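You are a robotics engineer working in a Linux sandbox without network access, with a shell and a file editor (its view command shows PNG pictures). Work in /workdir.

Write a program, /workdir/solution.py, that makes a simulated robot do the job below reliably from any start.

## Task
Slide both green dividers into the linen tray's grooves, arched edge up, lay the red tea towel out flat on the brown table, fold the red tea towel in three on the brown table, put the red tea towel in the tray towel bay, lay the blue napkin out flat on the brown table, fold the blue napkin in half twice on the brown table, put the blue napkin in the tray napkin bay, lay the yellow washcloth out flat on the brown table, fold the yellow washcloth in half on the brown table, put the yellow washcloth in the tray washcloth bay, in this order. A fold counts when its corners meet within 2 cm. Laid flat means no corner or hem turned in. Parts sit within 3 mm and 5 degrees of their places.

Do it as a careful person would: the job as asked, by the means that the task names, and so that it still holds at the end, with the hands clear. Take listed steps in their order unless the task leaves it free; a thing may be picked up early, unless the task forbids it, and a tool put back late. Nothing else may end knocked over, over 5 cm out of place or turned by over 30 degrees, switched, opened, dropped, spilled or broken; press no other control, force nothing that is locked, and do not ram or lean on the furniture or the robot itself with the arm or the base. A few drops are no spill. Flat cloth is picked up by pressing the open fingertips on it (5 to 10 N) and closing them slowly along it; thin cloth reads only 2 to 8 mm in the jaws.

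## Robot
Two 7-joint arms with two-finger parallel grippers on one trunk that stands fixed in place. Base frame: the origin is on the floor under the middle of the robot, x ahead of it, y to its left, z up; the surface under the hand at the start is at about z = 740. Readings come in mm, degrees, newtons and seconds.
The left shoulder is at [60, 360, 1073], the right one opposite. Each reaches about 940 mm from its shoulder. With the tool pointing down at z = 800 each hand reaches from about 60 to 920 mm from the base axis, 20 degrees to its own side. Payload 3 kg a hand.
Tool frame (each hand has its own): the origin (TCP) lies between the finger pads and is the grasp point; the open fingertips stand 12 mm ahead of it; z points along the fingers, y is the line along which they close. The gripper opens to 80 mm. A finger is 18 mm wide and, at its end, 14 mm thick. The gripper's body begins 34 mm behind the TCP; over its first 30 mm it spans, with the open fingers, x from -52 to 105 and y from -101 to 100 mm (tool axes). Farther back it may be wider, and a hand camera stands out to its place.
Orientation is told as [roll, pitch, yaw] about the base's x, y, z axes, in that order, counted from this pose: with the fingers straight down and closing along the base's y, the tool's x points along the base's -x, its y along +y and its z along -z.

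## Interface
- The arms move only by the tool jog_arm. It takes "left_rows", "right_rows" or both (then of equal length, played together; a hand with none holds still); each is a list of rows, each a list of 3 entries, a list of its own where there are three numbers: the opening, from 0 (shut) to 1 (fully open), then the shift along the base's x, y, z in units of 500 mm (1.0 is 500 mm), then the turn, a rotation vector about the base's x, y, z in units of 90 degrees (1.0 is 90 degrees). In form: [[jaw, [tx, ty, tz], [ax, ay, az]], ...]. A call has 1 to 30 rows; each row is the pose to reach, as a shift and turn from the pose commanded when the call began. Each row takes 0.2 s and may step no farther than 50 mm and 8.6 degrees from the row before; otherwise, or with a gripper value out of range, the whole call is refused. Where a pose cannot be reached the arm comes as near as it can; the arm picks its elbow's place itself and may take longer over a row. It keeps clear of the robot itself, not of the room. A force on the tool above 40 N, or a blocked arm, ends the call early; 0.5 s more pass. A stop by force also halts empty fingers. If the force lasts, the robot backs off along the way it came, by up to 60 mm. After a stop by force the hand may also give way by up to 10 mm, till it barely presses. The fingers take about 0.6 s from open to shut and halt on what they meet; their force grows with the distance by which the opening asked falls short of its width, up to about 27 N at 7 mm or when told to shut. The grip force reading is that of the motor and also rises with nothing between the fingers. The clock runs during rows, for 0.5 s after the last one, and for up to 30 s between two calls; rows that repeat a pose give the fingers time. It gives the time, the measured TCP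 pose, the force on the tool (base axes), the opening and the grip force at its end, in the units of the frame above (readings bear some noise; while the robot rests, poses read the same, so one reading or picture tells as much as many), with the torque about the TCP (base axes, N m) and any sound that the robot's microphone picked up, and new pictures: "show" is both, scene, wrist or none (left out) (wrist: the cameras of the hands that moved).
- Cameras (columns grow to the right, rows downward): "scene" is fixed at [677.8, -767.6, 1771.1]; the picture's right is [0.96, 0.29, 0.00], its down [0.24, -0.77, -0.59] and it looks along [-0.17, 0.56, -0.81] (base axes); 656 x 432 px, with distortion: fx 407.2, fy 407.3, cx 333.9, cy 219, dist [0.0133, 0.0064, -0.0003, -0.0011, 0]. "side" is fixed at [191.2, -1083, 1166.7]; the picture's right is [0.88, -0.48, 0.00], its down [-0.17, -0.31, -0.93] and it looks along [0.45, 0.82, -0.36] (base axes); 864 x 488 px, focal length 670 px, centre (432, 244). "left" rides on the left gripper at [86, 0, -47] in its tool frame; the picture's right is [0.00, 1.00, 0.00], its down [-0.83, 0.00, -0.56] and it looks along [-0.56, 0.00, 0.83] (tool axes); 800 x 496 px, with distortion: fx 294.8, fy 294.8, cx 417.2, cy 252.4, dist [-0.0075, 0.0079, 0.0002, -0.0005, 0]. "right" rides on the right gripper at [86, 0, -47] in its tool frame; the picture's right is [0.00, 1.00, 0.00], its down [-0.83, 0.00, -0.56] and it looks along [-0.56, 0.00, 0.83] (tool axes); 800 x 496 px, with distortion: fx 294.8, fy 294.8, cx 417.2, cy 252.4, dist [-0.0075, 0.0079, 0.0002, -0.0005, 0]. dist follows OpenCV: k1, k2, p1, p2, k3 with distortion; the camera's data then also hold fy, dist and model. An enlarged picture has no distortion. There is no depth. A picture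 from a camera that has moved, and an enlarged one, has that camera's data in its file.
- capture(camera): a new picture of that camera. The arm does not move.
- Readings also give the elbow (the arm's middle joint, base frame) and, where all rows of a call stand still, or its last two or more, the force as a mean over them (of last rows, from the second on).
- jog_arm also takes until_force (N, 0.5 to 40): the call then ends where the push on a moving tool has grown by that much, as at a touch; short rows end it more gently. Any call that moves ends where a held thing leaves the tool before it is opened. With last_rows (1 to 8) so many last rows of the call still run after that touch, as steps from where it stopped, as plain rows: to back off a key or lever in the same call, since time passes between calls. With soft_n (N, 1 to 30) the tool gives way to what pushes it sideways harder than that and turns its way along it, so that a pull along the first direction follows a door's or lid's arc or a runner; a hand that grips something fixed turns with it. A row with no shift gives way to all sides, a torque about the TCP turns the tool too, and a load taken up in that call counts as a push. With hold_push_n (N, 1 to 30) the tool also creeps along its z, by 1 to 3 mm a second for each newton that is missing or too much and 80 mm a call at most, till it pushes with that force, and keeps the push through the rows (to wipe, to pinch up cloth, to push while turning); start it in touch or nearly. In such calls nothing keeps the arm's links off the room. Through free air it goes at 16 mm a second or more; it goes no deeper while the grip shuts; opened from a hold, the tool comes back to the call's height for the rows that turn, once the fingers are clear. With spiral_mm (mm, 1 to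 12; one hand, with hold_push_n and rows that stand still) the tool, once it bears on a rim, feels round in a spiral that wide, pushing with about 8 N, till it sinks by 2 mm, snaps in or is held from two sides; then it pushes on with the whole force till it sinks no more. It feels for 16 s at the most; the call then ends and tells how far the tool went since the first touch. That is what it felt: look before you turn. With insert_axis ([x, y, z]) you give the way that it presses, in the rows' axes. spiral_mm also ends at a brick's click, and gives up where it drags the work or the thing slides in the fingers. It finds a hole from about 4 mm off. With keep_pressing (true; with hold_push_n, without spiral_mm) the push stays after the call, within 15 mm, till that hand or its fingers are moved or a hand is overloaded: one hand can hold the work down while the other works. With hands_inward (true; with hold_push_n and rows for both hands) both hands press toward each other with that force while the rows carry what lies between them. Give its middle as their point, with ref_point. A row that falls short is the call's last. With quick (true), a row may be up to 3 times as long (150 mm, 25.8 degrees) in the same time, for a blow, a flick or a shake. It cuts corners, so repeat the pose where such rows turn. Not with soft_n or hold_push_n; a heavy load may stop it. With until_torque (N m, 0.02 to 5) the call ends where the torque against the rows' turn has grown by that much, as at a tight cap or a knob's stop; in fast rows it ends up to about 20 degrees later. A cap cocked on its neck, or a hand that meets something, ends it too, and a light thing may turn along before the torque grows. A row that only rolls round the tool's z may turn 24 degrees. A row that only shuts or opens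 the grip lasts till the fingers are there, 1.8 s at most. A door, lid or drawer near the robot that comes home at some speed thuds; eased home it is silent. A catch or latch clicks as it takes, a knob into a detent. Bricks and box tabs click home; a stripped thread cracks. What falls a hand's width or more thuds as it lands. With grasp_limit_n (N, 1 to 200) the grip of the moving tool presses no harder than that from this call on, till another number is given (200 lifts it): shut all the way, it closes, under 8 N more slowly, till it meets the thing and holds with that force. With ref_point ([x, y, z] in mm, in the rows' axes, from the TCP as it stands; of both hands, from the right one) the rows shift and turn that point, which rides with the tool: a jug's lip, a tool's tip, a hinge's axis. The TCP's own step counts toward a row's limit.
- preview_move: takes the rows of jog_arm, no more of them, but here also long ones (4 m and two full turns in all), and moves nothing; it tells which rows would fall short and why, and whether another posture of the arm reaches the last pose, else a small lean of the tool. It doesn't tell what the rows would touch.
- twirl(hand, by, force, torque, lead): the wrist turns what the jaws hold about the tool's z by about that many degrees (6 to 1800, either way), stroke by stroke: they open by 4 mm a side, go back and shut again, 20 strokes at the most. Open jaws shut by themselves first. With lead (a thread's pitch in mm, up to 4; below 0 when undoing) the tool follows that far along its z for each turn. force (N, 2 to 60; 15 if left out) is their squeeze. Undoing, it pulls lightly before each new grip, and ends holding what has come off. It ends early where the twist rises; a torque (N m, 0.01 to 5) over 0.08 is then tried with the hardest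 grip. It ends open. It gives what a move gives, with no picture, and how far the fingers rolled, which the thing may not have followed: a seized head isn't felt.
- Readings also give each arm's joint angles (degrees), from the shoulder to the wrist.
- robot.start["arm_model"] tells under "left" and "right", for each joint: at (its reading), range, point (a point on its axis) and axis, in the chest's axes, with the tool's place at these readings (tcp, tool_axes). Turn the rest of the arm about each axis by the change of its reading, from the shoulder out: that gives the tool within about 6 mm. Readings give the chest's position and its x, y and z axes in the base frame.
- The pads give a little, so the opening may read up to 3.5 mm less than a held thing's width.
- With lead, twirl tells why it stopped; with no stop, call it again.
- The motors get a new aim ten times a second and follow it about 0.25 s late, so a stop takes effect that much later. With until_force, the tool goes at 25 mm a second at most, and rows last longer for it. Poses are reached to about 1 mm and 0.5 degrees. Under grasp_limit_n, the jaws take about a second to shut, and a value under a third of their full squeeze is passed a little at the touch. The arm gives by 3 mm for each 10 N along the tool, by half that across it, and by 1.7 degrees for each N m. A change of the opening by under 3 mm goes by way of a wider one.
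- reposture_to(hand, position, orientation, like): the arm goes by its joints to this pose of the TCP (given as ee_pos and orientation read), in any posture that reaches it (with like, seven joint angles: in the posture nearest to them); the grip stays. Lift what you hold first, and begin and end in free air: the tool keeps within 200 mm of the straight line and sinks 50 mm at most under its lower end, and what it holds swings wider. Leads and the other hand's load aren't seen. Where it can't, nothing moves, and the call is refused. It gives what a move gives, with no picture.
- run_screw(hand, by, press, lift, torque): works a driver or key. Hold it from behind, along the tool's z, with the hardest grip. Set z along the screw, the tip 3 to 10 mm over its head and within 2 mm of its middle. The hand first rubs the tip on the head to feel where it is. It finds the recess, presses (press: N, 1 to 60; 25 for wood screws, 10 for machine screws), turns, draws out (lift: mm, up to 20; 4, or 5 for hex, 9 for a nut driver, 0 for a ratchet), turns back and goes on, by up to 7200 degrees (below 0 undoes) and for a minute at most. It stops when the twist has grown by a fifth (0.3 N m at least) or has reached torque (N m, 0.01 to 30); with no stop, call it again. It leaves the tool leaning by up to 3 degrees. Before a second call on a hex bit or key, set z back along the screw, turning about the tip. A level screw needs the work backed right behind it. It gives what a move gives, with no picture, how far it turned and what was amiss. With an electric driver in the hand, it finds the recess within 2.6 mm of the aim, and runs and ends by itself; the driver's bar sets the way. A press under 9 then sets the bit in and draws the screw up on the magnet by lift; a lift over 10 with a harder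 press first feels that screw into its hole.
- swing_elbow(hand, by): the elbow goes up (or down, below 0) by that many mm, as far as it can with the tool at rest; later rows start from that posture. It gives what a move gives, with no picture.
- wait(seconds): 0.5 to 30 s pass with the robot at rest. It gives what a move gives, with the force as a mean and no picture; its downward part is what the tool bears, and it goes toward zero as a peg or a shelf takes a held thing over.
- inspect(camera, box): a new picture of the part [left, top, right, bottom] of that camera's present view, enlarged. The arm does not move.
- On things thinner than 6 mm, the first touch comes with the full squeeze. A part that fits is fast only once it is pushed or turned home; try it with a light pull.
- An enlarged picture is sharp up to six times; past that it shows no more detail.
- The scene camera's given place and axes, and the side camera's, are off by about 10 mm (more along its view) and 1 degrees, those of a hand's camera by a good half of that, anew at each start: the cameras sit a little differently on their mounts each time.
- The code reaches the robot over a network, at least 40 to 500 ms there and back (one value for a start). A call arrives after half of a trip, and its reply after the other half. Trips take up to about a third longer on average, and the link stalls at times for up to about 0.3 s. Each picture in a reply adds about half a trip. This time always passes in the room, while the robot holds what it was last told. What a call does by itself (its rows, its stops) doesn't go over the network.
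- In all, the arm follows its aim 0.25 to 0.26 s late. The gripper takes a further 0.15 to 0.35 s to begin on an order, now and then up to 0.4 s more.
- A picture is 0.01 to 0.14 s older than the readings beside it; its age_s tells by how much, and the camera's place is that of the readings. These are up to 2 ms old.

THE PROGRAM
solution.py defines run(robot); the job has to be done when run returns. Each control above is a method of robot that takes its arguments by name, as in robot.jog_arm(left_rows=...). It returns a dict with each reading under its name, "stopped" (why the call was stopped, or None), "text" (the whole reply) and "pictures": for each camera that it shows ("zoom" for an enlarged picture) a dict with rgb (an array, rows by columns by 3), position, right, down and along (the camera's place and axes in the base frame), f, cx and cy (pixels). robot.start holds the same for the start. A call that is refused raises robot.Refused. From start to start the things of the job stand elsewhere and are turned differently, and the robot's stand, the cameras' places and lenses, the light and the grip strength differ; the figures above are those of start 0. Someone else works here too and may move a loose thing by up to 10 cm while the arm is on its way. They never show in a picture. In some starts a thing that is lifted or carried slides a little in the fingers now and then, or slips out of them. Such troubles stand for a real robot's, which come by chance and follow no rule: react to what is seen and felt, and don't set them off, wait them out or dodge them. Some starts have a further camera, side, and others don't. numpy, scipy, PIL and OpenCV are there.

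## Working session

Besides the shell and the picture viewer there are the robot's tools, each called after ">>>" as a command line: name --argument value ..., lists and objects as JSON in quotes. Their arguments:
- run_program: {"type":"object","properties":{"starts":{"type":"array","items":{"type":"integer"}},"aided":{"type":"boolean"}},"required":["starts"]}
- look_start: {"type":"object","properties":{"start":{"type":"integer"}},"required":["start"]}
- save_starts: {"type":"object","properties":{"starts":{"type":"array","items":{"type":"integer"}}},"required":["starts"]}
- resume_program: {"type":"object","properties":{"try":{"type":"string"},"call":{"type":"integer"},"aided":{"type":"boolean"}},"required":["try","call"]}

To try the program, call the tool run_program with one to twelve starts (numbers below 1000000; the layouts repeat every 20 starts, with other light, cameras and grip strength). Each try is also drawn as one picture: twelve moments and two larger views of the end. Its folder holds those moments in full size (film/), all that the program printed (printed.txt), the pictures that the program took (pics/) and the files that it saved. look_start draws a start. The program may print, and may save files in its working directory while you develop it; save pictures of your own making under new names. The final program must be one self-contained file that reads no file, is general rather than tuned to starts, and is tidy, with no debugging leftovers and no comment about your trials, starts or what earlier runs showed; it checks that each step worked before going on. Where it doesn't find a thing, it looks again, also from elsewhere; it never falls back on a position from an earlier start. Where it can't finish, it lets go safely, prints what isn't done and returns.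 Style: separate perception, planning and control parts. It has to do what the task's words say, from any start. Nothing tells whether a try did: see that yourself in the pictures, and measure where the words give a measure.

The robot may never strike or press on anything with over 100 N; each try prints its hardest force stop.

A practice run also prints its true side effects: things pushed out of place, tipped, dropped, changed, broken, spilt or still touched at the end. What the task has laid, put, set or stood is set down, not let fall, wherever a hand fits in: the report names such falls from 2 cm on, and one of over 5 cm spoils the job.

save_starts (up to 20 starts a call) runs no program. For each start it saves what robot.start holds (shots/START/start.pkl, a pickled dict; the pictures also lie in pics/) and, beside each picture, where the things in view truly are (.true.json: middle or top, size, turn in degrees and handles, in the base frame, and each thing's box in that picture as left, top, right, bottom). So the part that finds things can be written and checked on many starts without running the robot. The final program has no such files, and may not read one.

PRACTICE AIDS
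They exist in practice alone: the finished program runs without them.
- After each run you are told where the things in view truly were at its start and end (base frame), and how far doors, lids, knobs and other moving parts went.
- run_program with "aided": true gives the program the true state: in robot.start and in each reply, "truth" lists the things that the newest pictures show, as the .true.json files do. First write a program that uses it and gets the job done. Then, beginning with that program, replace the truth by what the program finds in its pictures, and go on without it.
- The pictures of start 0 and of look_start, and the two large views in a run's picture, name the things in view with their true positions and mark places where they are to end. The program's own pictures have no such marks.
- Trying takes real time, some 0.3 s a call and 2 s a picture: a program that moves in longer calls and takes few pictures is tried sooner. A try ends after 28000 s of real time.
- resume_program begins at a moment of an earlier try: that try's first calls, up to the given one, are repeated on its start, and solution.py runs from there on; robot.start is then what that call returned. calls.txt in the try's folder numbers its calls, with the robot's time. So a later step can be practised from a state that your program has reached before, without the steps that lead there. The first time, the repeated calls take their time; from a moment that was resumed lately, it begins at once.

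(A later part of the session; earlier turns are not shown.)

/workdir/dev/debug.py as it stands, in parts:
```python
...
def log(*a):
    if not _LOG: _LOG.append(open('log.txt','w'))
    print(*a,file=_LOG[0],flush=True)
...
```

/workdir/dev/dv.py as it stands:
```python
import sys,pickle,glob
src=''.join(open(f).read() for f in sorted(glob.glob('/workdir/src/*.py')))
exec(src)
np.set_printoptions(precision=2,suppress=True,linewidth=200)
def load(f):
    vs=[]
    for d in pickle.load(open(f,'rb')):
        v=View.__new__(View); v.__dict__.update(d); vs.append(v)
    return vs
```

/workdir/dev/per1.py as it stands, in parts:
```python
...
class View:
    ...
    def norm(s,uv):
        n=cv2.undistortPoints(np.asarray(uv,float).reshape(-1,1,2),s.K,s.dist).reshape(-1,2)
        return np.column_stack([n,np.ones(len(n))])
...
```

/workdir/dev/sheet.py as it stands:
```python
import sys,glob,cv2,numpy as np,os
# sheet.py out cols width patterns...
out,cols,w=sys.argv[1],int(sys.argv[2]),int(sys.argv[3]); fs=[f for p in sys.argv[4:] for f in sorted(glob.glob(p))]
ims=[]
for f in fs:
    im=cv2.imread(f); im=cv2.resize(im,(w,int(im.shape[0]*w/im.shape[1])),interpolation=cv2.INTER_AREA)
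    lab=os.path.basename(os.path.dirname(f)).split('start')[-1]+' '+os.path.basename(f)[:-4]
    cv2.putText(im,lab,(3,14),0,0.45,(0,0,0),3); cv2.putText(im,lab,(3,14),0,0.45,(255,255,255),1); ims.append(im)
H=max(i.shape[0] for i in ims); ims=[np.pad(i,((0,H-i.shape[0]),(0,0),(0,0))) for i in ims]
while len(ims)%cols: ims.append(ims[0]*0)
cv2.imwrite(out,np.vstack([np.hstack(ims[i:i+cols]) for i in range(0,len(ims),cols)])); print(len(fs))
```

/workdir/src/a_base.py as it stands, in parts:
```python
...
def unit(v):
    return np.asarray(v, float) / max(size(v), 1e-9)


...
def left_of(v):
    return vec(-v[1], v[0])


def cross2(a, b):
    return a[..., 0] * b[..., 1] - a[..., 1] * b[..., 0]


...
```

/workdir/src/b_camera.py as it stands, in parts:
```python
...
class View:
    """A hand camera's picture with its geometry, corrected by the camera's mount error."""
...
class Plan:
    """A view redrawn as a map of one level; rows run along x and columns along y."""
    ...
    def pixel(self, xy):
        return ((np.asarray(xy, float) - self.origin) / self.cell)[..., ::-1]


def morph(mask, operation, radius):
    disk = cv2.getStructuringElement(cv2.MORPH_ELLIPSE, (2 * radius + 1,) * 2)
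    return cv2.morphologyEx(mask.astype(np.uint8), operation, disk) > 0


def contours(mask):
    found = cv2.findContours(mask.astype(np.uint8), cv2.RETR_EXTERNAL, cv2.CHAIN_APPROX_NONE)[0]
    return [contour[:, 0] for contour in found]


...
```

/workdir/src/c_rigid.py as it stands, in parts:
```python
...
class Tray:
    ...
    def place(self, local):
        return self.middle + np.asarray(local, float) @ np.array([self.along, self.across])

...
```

```bash
cd /workdir && cat dev/e4.py; ls runs | head -20
```

```text
SIZE={'red':(400,260),'blue':(280,280),'yellow':(240,240)}
SH={'left':V(60,360),'right':V(60,-360)}
HOME={'left':V(380,430,1080),'right':V(380,-430,1080)}
OTHER={'left':'right','right':'left'}
def heading(d): return math.degrees(math.atan2(d[1],d[0]))
def reach(h,p,z=752): return math.sqrt(700**2-(z+207-1073)**2)+88-np.linalg.norm(p[:2]-SH[h])
def yaw_for(h,p,yaw,both=True):
    mid=heading(p[:2]-SH[h])+(-45 if h=='left' else 45); per=180 if both else 360
    return (yaw-mid+per/2)%per-per/2+mid
class X(Bot):
    def setup(s):
        s.shot('scene','s'); s.off=np.array(s.T['brown table']['top'][:2])-V(655,-60); P={'left':[],'right':[]}
        TL=V(540,250,740); TR=V(600,-430,740)
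        for (h,yaw,pitch) in [(330,-45,30),(330,-35,0),(330,35,0),(330,45,30),(450,0,30)]:
            pl,Rl=aim(TL,h,-yaw,pitch); pr,Rr=aim(TR,h,yaw,pitch)
            r=s.move({'left':[(pl,Rl,1)],'right':[(pr,Rr,1)]},hold=2,show='wrist',tag='cal')
            for k in P: P[k].append(r['pictures'][k])
        s.mount={'left':calibrate(P['left'],TL,745),'right':calibrate(P['right'],TR,745)}; log(s.mount)
        s.first=View(P['left'][-1],s.mount['left'])
    def area(s,pl): return (pl.X>285+s.off[0])&(pl.X<990+s.off[0])&(pl.Y>-315+s.off[1])&(pl.Y<620+s.off[1])
    def outline(s,v,colour,c):
        pl=Plan(v,c,400,ZT+4); a=s.area(pl)
        if colour=='yellow': a&=pl.X>308+s.off[0]
        m=cloth_mask(pl,colour,a); return None if m is None else Outline(pl,m)
    def look(s,colour,c):
        h='left' if c[1]>-60 else 'right'; o=OTHER[h]
        R=tool(0,24); cam=V(min(c[0],620)+30,min(c[1],430),ZT+480)
        s.move({h:[(cam-R@V(86,0,-47),R,1)],o:[(HOME[o],tool(),1)]},hold=2,tag='look')
        p=s.call('inspect',camera=h,box=[137,15,697,362])['pictures']['zoom']
        pickle.dump((p,s.mount[h],c,s.off,colour),open(f'p{s.n:03d}.pkl','wb'))
        return s.outline(View(p,s.mount[h]),colour,c)
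    def grab(s,T,opening=40):
        s.move({h:[(V(*T[h][0],ZT+130),T[h][1],opening/80)] if h in T else [(HOME[h],tool(),1)] for h in SH},tag='over')
        s.pinch(T,opening=opening)
        return {h:s.last[h+'_gripper_width']>0.6 for h in T}
    def release(s,hs):
        s.move({h:[(None,None,0.55)] for h in hs},tag='open')
        s.move({h:[(s.aim[h][0]+V(0,0,20),None,None),(s.aim[h][0]+V(0,0,110),None,1)] for h in hs},tag='up')
    def pick1(s,c,inset=13):
        p=c['p']+c['inward']*inset; h=max(SH,key=lambda h:reach(h,p))
        ok=s.grab({h:(p,tool(yaw_for(h,p,heading(c['inward']))))})[h]
        if not ok: s.release([h])
        return h if ok else None
    def park(s,colour,spot):
        o=s.look(colour,s.outline(s.first,colour,V(600,250)).centre)
        for c in sorted(o.corners,key=lambda c:-c['score']-reach('left',c['p'])/2000):
            if reach('left',c['p'])<20: continue
            h=s.pick1(c,20)
            if h: break
        L=math.hypot(*SIZE[colour])*0.95; p=s.aim[h][0]
        s.move({h:[(V(p[0]-40,p[1],ZT+L),tool(yaw_for(h,p,0)),None),(V(spot[0],spot[1]-40,ZT+L),None,None),(V(*spot,ZT+60),None,None)]},tag='park')
        s.release([h])
    def trail(s,colour,c):
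        h=s.pick1(c)
        if not h: return None
        L=math.hypot(*SIZE[colour]); sg=1 if h=='left' else -1; mid=V(480,70)+s.off; d=V(0,sg)
        a=mid-d*(L/2+50); e=mid+d*L/2; p=s.aim[h][0]
        if reach(h,a,ZT+L)<0: a=a+d*-reach(h,a,ZT+L)*1.2; e=a+d*(L+50)
        R=tool(yaw_for(h,mid,90))
        s.move({h:[(V(*p[:2],ZT+L*0.55),None,None),(V(*a,ZT+L+25),R,None)]},hold=3,tag='lift')
        s.zoom('side','hang',V(*a,ZT+L/2),330)
        s.move({h:[(V(*(a+d*70),ZT+L-35),None,None),(V(*(e-d*20),ZT+40),None,None),(V(*e,ZT+TIP+8),None,None)]},step=36,tag='trail')
        s.release([h]); return e,mid
    def curtain(s,colour,p,q,drop,span):
        if p[1]<q[1]: p,q=q,p
        u=unit(p-q); yaw=heading(u)
        T={'left':(p,tool(yaw-180)),'right':(q,tool(yaw))}
        ok=s.grab(T)
        if not all(ok.values()): s.release(list(SH)); return None
        D=np.linalg.norm(p-q); x0=350+s.off[0]; y0=100+s.off[1]
        def both(x,z,D): return {'left':(V(x,y0+D/2,ZT+z),tool(-90),None),'right':(V(x,y0-D/2,ZT+z),tool(90),None)}
        def path(*w): return {h:[k[h] for k in w] for h in SH}
        up={h:(V(*T[h][0]+(u*-8 if h=='left' else u*8),ZT+drop*0.6),None,None) for h in SH}
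        s.move(path(up,both(x0,drop+40,D-16)),hold=1,tag='lift2')
        r=s.move(path(both(x0,drop+40,span+10)),step=5,until_force=3,tag='stretch')
        D=s.pos('left')[1]-s.pos('right')[1]; log('   span',D)
        s.zoom('side','curtain',V(x0,y0,ZT+drop/2),330)
        s.move(path(both(x0,drop+20,D-3),both(x0+60,drop-20,D-3),both(x0+drop+20,35,D-3),both(x0+drop+40,TIP+6,D-3)),step=36,tag='lay2')
        ends=[s.pos(h)[:2] for h in SH]
        s.release(list(SH)); return ends,V(x0+drop/2+40,y0)
def run(robot):
    s=X(robot); key=round(robot.start['left_ee_pos'][0]*10)%3; colour=['red','blue','yellow'][key]; log(colour)
    s.setup(); a,b=SIZE[colour]; diag=math.hypot(a,b)
    if colour!='red': s.park('red',V(440,490)+s.off)
    if colour=='red': s.park('blue',V(740,490)+s.off)
    if colour!='yellow': s.park('yellow',V(740 if colour=='red' else 480,490)+s.off)
    o=s.outline(s.first,colour,V(600,250)); where=o.centre; held=None; trails=0
    for it in range(5):
        o=s.look(colour,where); where=o.centre; C=[c for c in o.corners if max(reach(h,c['p']) for h in SH)>0]
        rect=cv2.minAreaRect(o.pts.astype(np.float32)); log('IT',it,'area %.2f'%(o.area/a/b),np.round(rect[1]),'fill %.2f'%(o.area/np.prod(rect[1])))
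        best=(0,None)
        for i,c in enumerate(C):
            for e in C[:i]:
                D=np.linalg.norm(c['p']-e['p']); u=unit(e['p']-c['p'])
                al=max(d@u for d in c['d'])*max(-d@u for d in e['d'])
                for L,drop in ((a,b),(b,a)):
                    sc=(c['score']+0.15)*(e['score']+0.15)*math.exp(-0.5*((D/L-0.98)/0.06)**2)*max(al,0)**4
                    if sc>best[0]: best=(sc,c,e,L,drop)
        far=max(C,key=lambda c:np.linalg.norm(c['p']-held)) if held is not None else None
        name=f'o{it}.jpg'
        if best[0]>0.15:
            _,c,e,L,drop=best; u=unit(e['p']-c['p']); n=V(-u[1],u[0]); n*=np.sign(n@(o.centre-c['p']))
            p,q=c['p']+u*13+n*12,e['p']-u*13+n*12; o.draw(name,[p,q]); log('  pair',best[0],L)
            r=s.curtain(colour,p,q,drop,L-26); held=None
        elif far is not None and np.linalg.norm(far['p']-held)>0.8*diag:
            near=min(C,key=lambda c:np.linalg.norm(c['p']-held))
            p=near['p']+near['inward']*15; q=far['p']+far['inward']*15
            if a==b:
                q=far['p']+far['d'][0]*60; q=o.pts[np.argmin(np.linalg.norm(o.pts-q,axis=1))]; q=q+unit(p-q)*14
            o.draw(name,[p,q]); log('  diag')
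            r=s.curtain(colour,p,q,b*0.85,diag-25); held=None
        else:
            c=max(C,key=lambda c:c['score']+(np.linalg.norm(c['p']-held)/diag*2 if held is not None else 0)); o.draw(name,[c['p']]); log('  trail')
            r=s.trail(colour,c); held=r[0] if r else held
        if r: where=r[1]
    o=s.look(colour,where); o.draw('o5.jpg'); s.corners({'red':RED,'blue':BLUE,'yellow':YEL}[colour])
002_start0
003_start1
003_start12
003_start13
003_start2
003_start4
003_start8
004_start0
004_start10
004_start11
004_start5
004_start6
004_start7
005_start0
005_start10
005_start11
005_start15
005_start16
005_start17
005_start19
```

```bash
cd /workdir && ls runs/005_start0 runs/005_start5 | head -70 | tr '\n' ' '; ls -d runs/005_* | tr '\n' ' '; python3 dev/sheet.py v/a.png 6 300 $(for s in 0 10 11 15 16 17; do ls runs/005_start$s/o?.jpg; done)
```

```text
runs/005_start0: calls.txt film film.png log.txt o0.jpg o1.jpg o2.jpg o3.jpg o4.jpg o5.jpg p008.pkl p016.pkl p026.pkl p037.pkl p047.pkl p054.pkl p064.pkl pics printed.txt s001_s.jpg s021_hang.jpg s032_curtain.jpg s042_hang.jpg s059_hang.jpg solution.py  runs/005_start5: calls.txt film film.png log.txt o0.jpg o1.jpg o2.jpg o3.jpg o4.jpg o5.jpg p008.pkl p016.pkl p024.pkl p034.pkl p045.pkl p056.pkl p067.pkl p078.pkl pics printed.txt s001_s.jpg s029_hang.jpg s040_curtain.jpg s051_curtain.jpg s062_curtain.jpg s073_curtain.jpg solution.py runs/005_start0 runs/005_start10 runs/005_start11 runs/005_start15 runs/005_start16 runs/005_start17 runs/005_start19 runs/005_start2 runs/005_start5 runs/005_start6 runs/005_start7 runs/005_start9 36
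```

View /workdir/v/a.png

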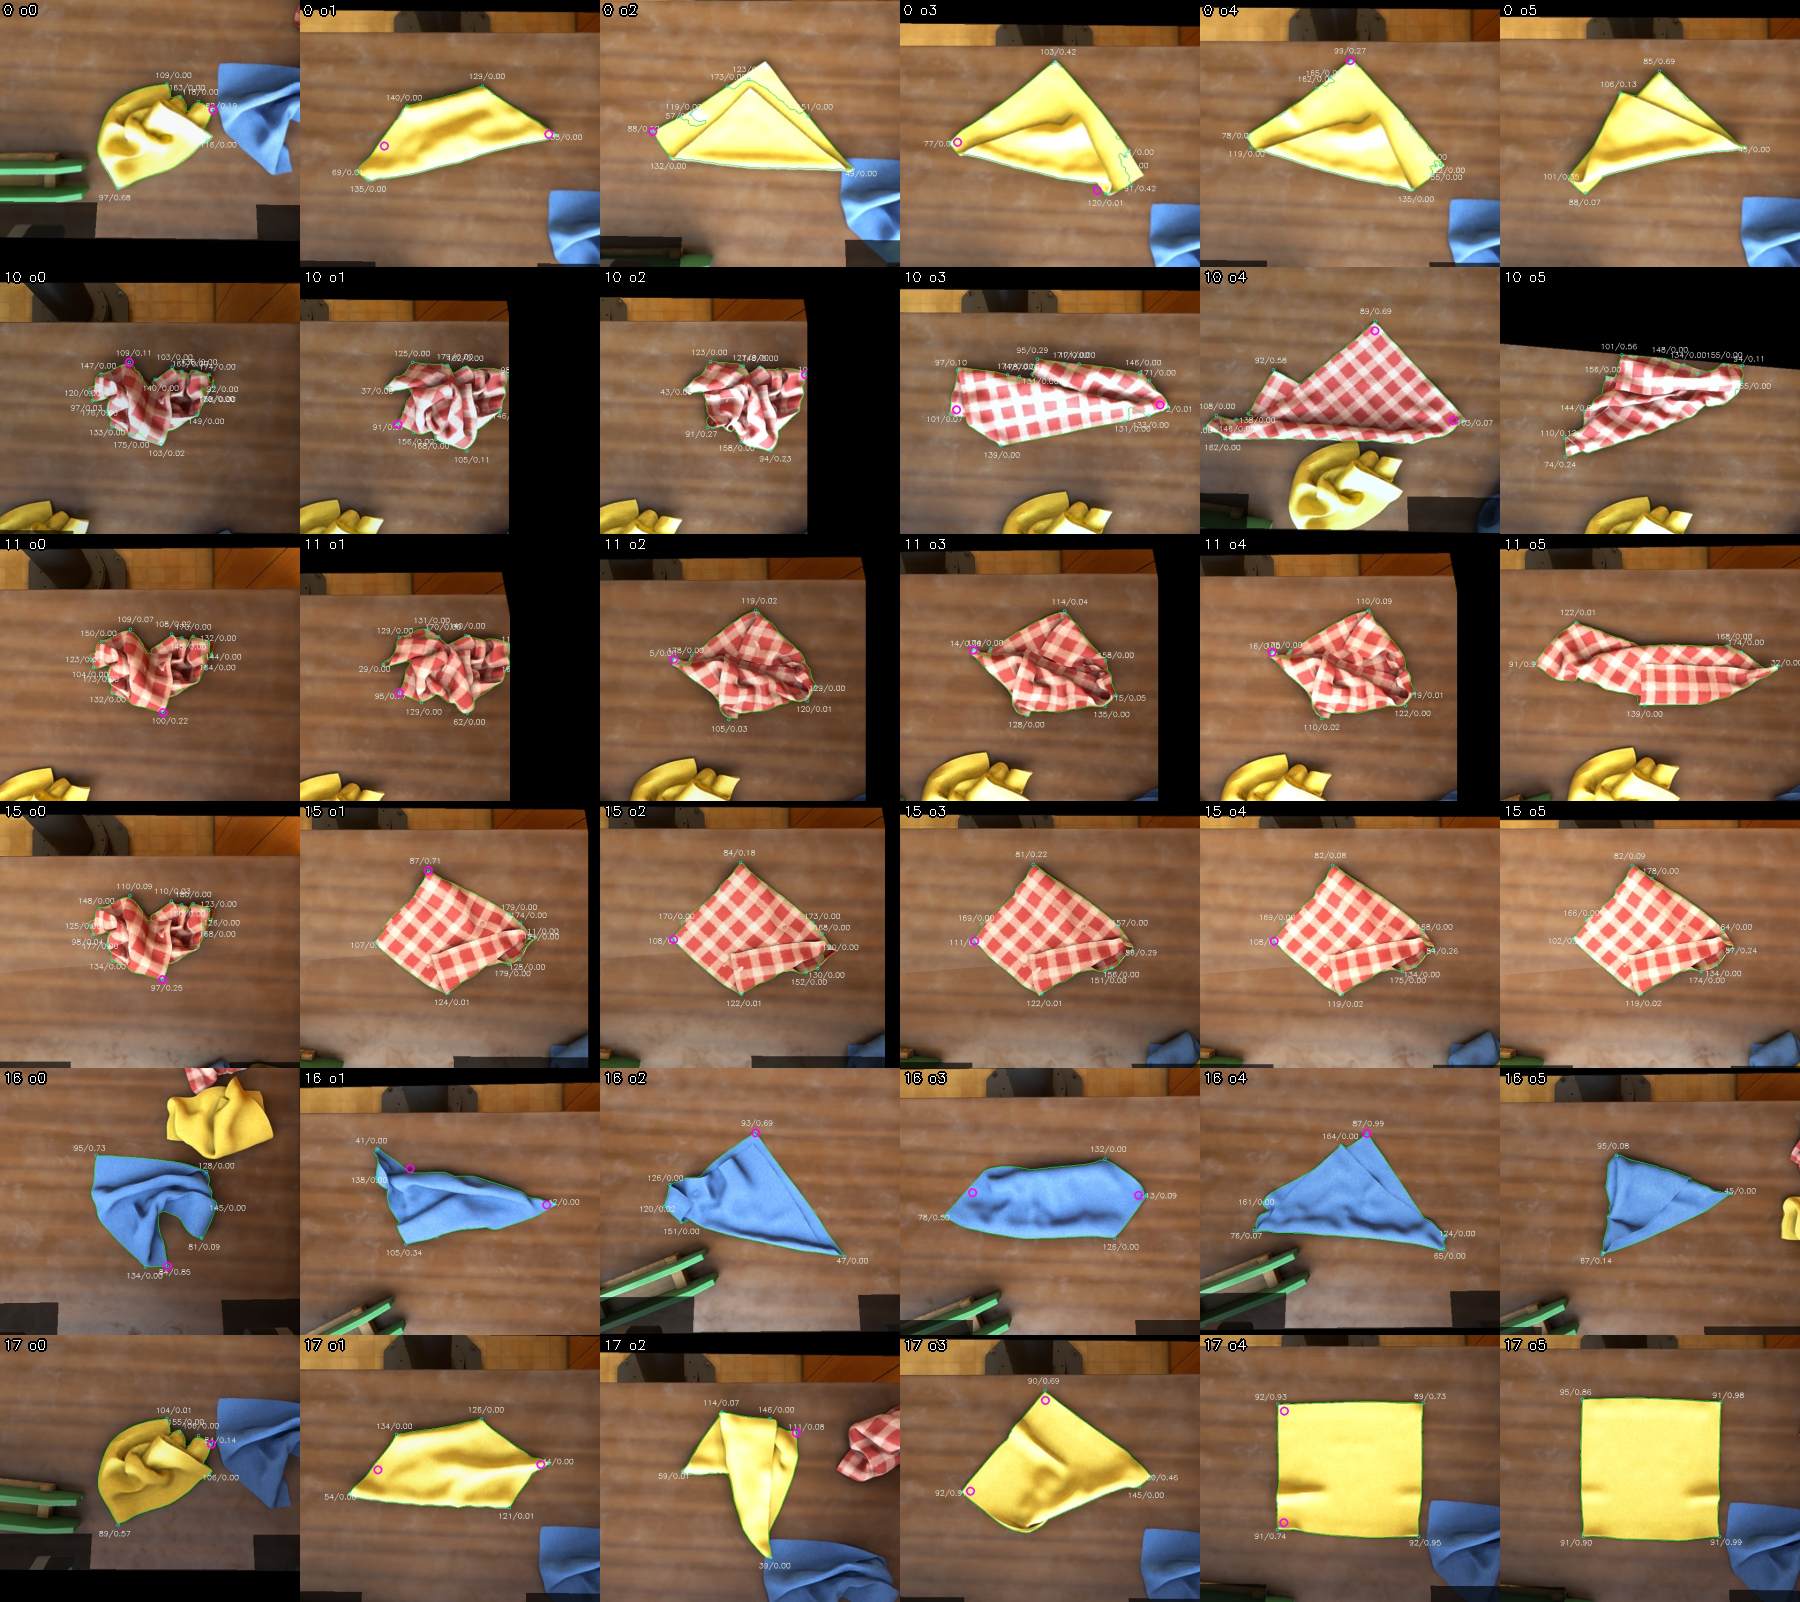

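```bash
cd /workdir && grep -h "pinch" runs/005_start15/log.txt runs/005_start11/log.txt runs/005_start10/log.txt | cut -c1-230; python3 dev/sheet.py v/a.png 6 300 $(for s in 19 2 5 6 7 9; do ls runs/005_start$s/o?.jpg; done)
```

```text
[11] pinch t=35.8  l:[785.3, 364.8, 753.6] [0.3, -0.1, -123.3] F[-0.04, 0.25, 6.24] w2.3
[19] pinch t=62.8  l:[689.2, 217.4, 754.1] [0.4, -0.2, -66.8] F[1.02, 0.53, 6.48] w7.3
[27] pinch t=86.8  l:[517.0, 350.8, 753.5] [-0.2, 0.1, 26.9] F[-0.83, 0.53, 6.49] w1.7
[37] pinch t=114.4 stopped in row 5 (left hand): the force on the tool passed its limit a l:[386.7, 174.4, 752.5] [0.1, 0.1, -164.4] F[-1.06, 0.98, 5.23] w31.8
[47] pinch t=145.3  l:[502.9, 91.8, 754.7] [0.1, -0.1, -82.0] F[-0.53, -0.17, 6.5] w0.0
[54] pinch t=162.3  l:[506.6, 86.6, 754.4] [0.1, 0.3, -80.9] F[-1.08, 0.23, 6.58] w0.0
[61] pinch t=179.5  l:[505.9, 84.4, 754.5] [0.0, 0.0, -83.3] F[-1.04, 0.01, 6.42] w0.0
[11] pinch t=30.2  l:[784.4, 364.9, 753.6] [0.4, 0.1, -123.9] F[-0.56, -0.07, 6.25] w1.7
[19] pinch t=48.8 stopped in row 5 (left hand): the force on the tool passed its limit a l:[685.3, 216.5, 752.4] [0.0, 0.0, -64.6] F[-0.76, 0.49, 3.45] w30.0
[27] pinch t=64.2 stopped in row 5 (left hand): the force on the tool passed its limit a l:[517.7, 352.2, 752.4] [0.1, 0.1, 26.1] F[-0.07, -0.03, 0.9] w33.6
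[37] pinch t=89.8  l:[478.7, 275.2, 754.2] [-0.2, 0.0, -67.3] F[-0.86, 0.02, 6.15] w3.6
[47] pinch t=113.8 stopped in row 7 (left hand): the force on the tool passed its limit a l:[454.6, 120.9, 752.4] [0.0, 0.0, -127.1] F[-1.24, 0.95, 4.89] w19.6
[57] pinch t=137.0 stopped in row 7 (left hand): the force on the tool passed its limit a l:[447.1, 131.7, 752.3] [0.0, 0.0, -130.4] F[-0.49, 0.34, 3.46] w26.7
[67] pinch t=160.2 stopped in row 5 (left hand): the force on the tool passed its limit a l:[450.0, 132.9, 752.3] [0.0, 0.0, -128.6] F[0.08, 0.67, 2.34] w29.7
[11] pinch t=29.7  l:[784.5, 364.6, 753.3] [0.1, -0.1, -123.9] F[-0.59, 0.29, 5.81] w2.0
[19] pinch t=48.3 stopped in row 5 (left hand): the force on the tool passed its limit a l:[687.8, 216.9, 752.5] [-0.1, -0.2, -67.0] F[0.1, -0.33, 1.52] w33.4
[27] pinch t=65.9 stopped in row 6 (left hand): the force on the tool passed its limit a l:[385.5, 295.3, 752.4] [0.0, -0.1, -12.6] F[-0.8, 0.3, 4.63] w25.0
[37] pinch t=95.2  l:[490.2, 273.1, 754.3] [0.0, 0.1, -70.6] F[-0.92, 0.37, 6.58] w5.9
[48] pinch t=118.6 stopped in row 5 (left hand): the force on the tool passed its limit a l:[407.7, 457.3, 752.3] [-0.1, 0.1, -61.4] F[-0.6, -0.23, 2.72] w33.3
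[58] pinch t=152.8  l:[473.2, 324.3, 754.7] [0.2, -0.3, -88.4] F[-0.12, 0.56, 6.62] w8.1 r:[479.5, -54.8, 753.9] [-0.2, 0.1, 91.3] F[-0.53, -0.73, 6.59] w3.0
[69] pinch t=179.1 stopped in row 9 (left hand): the held thing left the tool; the comman l:[595.9, 329.4, 754.1] [0.3, 0.5, -139.4] F[-0.26, -0.16, 6.43] w6.2 r:[429.9, 182.2, 754.1] [-0.1, -0.1, 41.0] F[-0.11, -0.9, 6.67] w7.3
36
```

View /workdir/v/a.png

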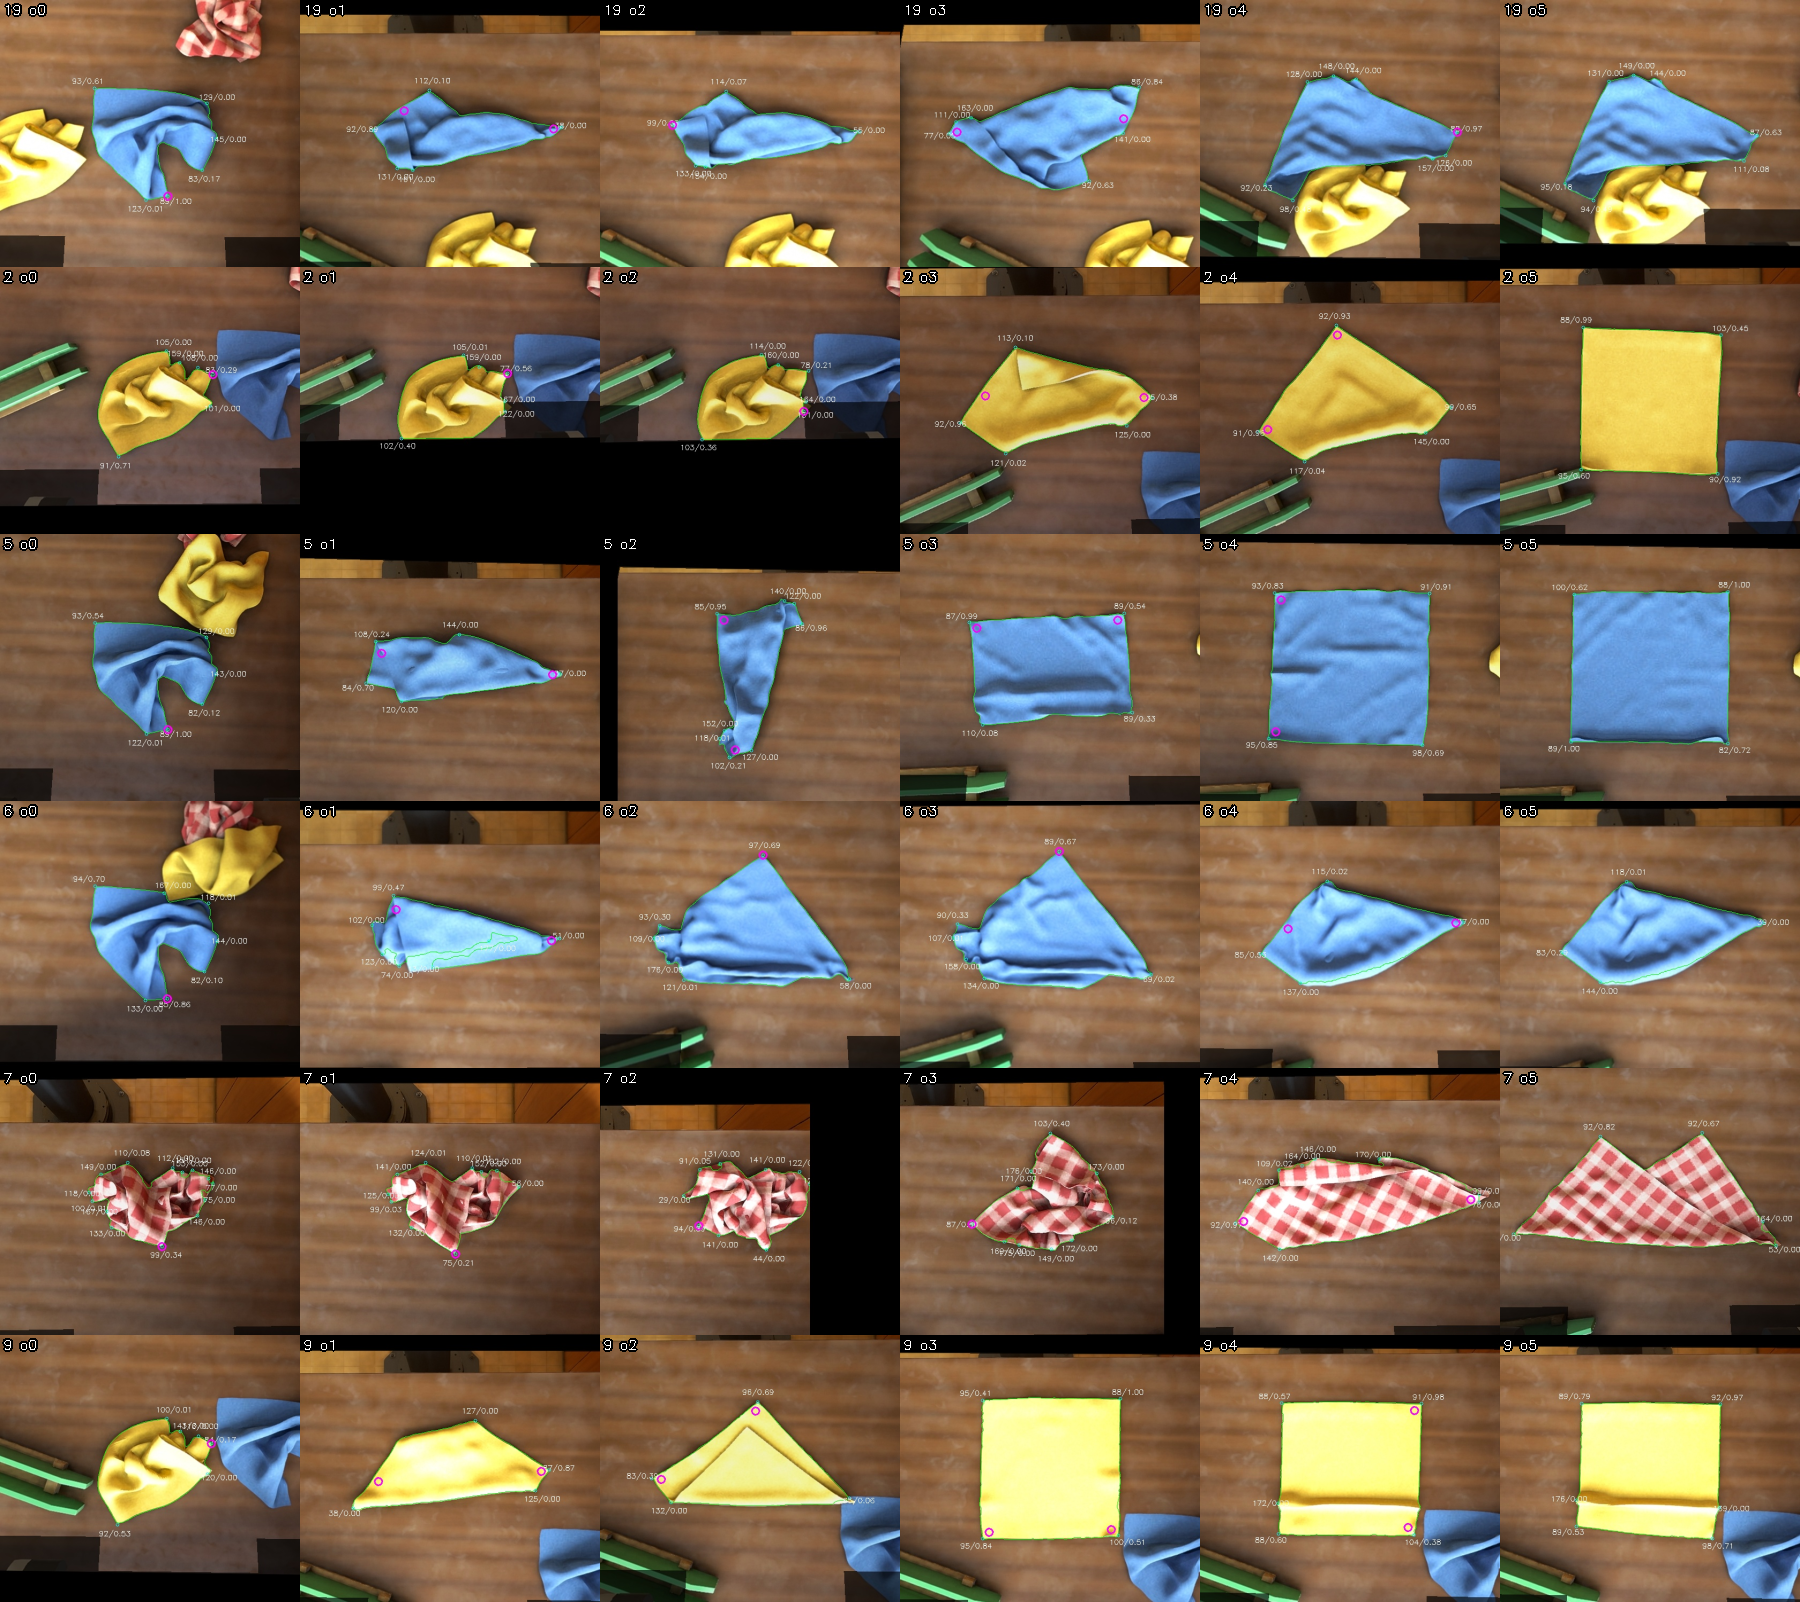

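```bash
cd /workdir && cat > src/d_cloth.py <<'EOF'

# ======================================================================================
# Perception: cloths
# ======================================================================================

Tip = namedtuple("Tip", "at index arms inward angle trueness")


def cloth_tones(plan, area):
    """For each colour, where a map shows it for sure and where it may, judged against the table."""
    rgb = cv2.GaussianBlur(plan.rgb.astype(np.float32), (0, 0), 0.8)
    tone = np.log(rgb + 4)
    sample = tone[area][::7]
    warm, sandy = sample[:, 0] - sample[:, 1], sample[:, 1] - sample[:, 2]
    brown = ((warm > 0.08) & (warm < 0.5) & (sandy > 0.08) & (sandy < 0.55)
             & (abs(warm - sandy) < 0.2) & (sample[:, 1] < 5.1))
    tone -= np.median(sample[brown] if brown.sum() > 200 else sample, axis=0)
    u, v, light = tone[..., 0] - tone[..., 1], tone[..., 1] - tone[..., 2], tone.mean(-1)
    glaring = (rgb[..., 1] > 232) & (rgb.max(-1) > 246)
    sure = {"red": (u - v > 0.42) & (u > 0.25) & (light > -0.7),
            "blue": (u + v < -1.1) & (v < -0.45) & (light > -1),
            "yellow": (v - u > 0.55) & (u > -0.42) & (light > -0.3)
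            | glaring & (rgb[..., 0] > 246) & (rgb[..., 2] < 200)}
    likely = {"red": (u - v > 0.24) & (light > -0.55) | glaring
              | (light > 0.5) & (v - u < 0.15) & (u + v > -0.75),
              "blue": (u + v < -0.8) & (v < -0.35) | glaring & (rgb[..., 2] > rgb[..., 0]),
              "yellow": (v - u > 0.3) & (u > -0.45) & (light > -0.1)
              | (v - u > 0.6) & (u > -0.3) & (light > -0.9) | glaring & (rgb[..., 2] <= rgb[..., 0])}
    return {colour: morph(mask & area, cv2.MORPH_OPEN, 2) for colour, mask in sure.items()}, likely


def cloth_mask(plan, colour, area):
    """The region of a map that the cloth of this colour covers, or None."""
    area = area & plan.seen
    if area.sum() < 5000:
        return None
    sure, likely = cloth_tones(plan, area)
    if not sure[colour].any():
        return None
    distance = {name: ndimage.distance_transform_edt(~mask) for name, mask in sure.items() if mask.any()}
    nearest = distance[colour] < np.min(list(distance.values()), axis=0) + 3
    mask = likely[colour] & area & nearest & (distance[colour] < (26 if colour == "red" else 120))
    mask = morph(ndimage.binary_fill_holes(morph(mask, cv2.MORPH_CLOSE, 2)), cv2.MORPH_OPEN, 1)
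    labels, count = ndimage.label(mask)
    mask = labels == 1 + np.argmax(np.bincount(labels[sure[colour]], minlength=count + 2)[1:])
    return mask if mask.sum() > 3000 else None


def fit_line(points):
    """A point on the best line, its direction from first to last, and the scatter about it."""
    middle = points.mean(0)
    _, spread, ways = np.linalg.svd(points - middle, full_matrices=False)
    return middle, ways[0] * np.sign(ways[0] @ (points[-1] - points[0])), spread[1] / math.sqrt(len(points))


def bell(value, width):
    return math.exp(-0.5 * (value / width) ** 2)


class Outline:
    """A cloth's border on the table, counter-clockwise with a point every millimetre."""

    def __init__(self, plan, mask):
        self.plan, self.mask = plan, mask
        self.area, self.centre = float(mask.sum()), plan.xy[mask].mean(0)
        self.cut_off = (morph(mask, cv2.MORPH_DILATE, 3) & ~plan.seen).sum() > 20
        loop = ndimage.gaussian_filter1d(plan.place(max(contours(mask), key=len)), 1.5, axis=0, mode="wrap")
        loop = loop if cross2(loop, np.roll(loop, -1, 0)).sum() > 0 else loop[::-1]
        loop = np.vstack([loop, loop[:1]])
        run = np.r_[0, np.cumsum(np.linalg.norm(np.diff(loop, axis=0), axis=1))]
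        self.points = np.column_stack([np.interp(np.arange(run[-1]), run, values) for values in loop.T])
        before = self.points - np.roll(self.points, 16, 0)
        after = np.roll(self.points, -16, 0) - self.points
        bend = np.degrees(np.arctan2(cross2(before, after), (before * after).sum(1)))
        peaks = (bend > 30) & (bend >= ndimage.maximum_filter1d(bend, 31, mode="wrap"))
        self.tips = [self.tip(index) for index in np.flatnonzero(peaks)]

    def arc(self, first, last):
        """The border's points from one index on to another."""
        count = len(self.points)
        return self.points[(first + np.arange((last - first) % count + 1)) % count]

    def tip(self, index):
        """A bend of the border, with how much it looks like one of the cloth's own corners."""
        (a, back, rough_a), (b, on, rough_b) = (fit_line(self.arc(index - 36, index - 5)[::-1]),
                                                fit_line(self.arc(index + 5, index + 36)))
        angle, at = math.degrees(math.acos(np.clip(back @ on, -1, 1))), self.points[index]
        meet = a + back * cross2(b - a, on) / cross2(back, on) if 12 < angle < 168 else at
        blunt = np.linalg.norm(self.arc(index - 8, index + 8) - meet, axis=1).min()
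        trueness = (bell(angle - 89, 12) * bell(max(blunt - 2, 0), 2.5)
                    * bell(max(rough_a, rough_b, 0.45) - 0.45, 0.8))
        inward = unit(back + on) if angle < 120 else unit(left_of(on - back))
        return Tip(meet if blunt < 4 else at, index, (back, on), inward, angle, trueness)

    def covers(self, xy):
        """True for those places that lie on the cloth."""
        column, row = np.moveaxis(np.clip(np.round(self.plan.pixel(xy)).astype(int), 0, len(self.mask) - 1), -1, 0)
        return self.mask[row, column]

    def box(self):
        """The corners of the smallest rectangle round the cloth."""
        return cv2.boxPoints(cv2.minAreaRect(self.points.astype(np.float32))).astype(float)

    def corners(self):
        """The border's outermost points toward the four corners of its box, counter-clockwise."""
        box = self.box()
        ways = [unit(box[k] - box[k - 1]) + unit(box[k] - box[(k + 1) % 4]) for k in range(4)]
        return sorted((self.tip(int(np.argmax(self.points @ way))) for way in ways), key=lambda tip: tip.index)
EOF
cat > dev/dc.py <<'EOF'
def draw(o,name=None,marks=(),lines=(),text=''):
    im=o.plan.rgb[:,:,::-1].copy(); im[~o.plan.seen]//=3
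    P=lambda xy: tuple(int(v) for v in np.round(o.plan.pixel(xy)))
    cv2.polylines(im,[np.round(o.plan.pixel(o.points)).astype(np.int32)],True,(0,255,0),1)
    for c in o.tips:
        cv2.circle(im,P(c.at),3,(255,255,0),1)
        if c.trueness>0.05 or c.angle<80: cv2.putText(im,f"{c.angle:.0f}/{c.trueness:.1f}",tuple(np.array(P(c.at-c.inward*20))-[30,-5]),0,0.55,(255,255,255),1,cv2.LINE_AA)
    for p in marks: cv2.circle(im,P(p),7,(255,0,255),2)
    for a,b in lines: cv2.line(im,P(a),P(b),(255,0,255),3)
    q=np.array(P(o.centre))+300; im=np.pad(im,((300,300),(300,300),(0,0)))[q[1]-250:q[1]+250,q[0]-280:q[0]+280].copy()
    cv2.putText(im,text,(5,490),0,0.8,(0,0,0),4,cv2.LINE_AA); cv2.putText(im,text,(5,490),0,0.8,(255,255,255),2,cv2.LINE_AA)
    if name: cv2.imwrite(name,im)
    return im
def tile(ims,cols,w):
    ims=[cv2.resize(i,(w,w*ims[0].shape[0]//ims[0].shape[1]),interpolation=cv2.INTER_AREA) for i in ims]
    ims+=[ims[0]*0]*(-len(ims)%cols)
    return np.vstack([np.hstack(ims[k:k+cols]) for k in range(0,len(ims),cols)])
EOF
cat > /tmp/a.py <<'EOF'
exec(open('/workdir/dev/dv.py').read()); exec(open('/workdir/dev/dc.py').read())
import time
ims=[]
for s,idx in ((0,(2,3,4,5)),(6,(3,4,6)),(9,(4,5,6)),(10,(4,5,6)),(19,(5,)),(15,(2,))):
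    fs=sorted(glob.glob(f'runs/005_start{s}/p*.pkl'))
    for k in idx:
        p,m,c,off,colour=pickle.load(open(fs[k],'rb')); t=time.time()
        pl=Plan(View(p,m),c,400,742); X,Y=pl.xy[...,0],pl.xy[...,1]
        mk=cloth_mask(pl,colour,(X>302+off[0])&(X<990)&(Y>-315)&(Y<620)); o=Outline(pl,mk)
        ims.append(draw(o,text=f'{s}/{k} {o.cut_off}'))
print(time.time()-t)
cv2.imwrite('v/a.png',tile(ims,5,340))
EOF
python3 /tmp/a.py
```

```text
0.35550999641418457
```

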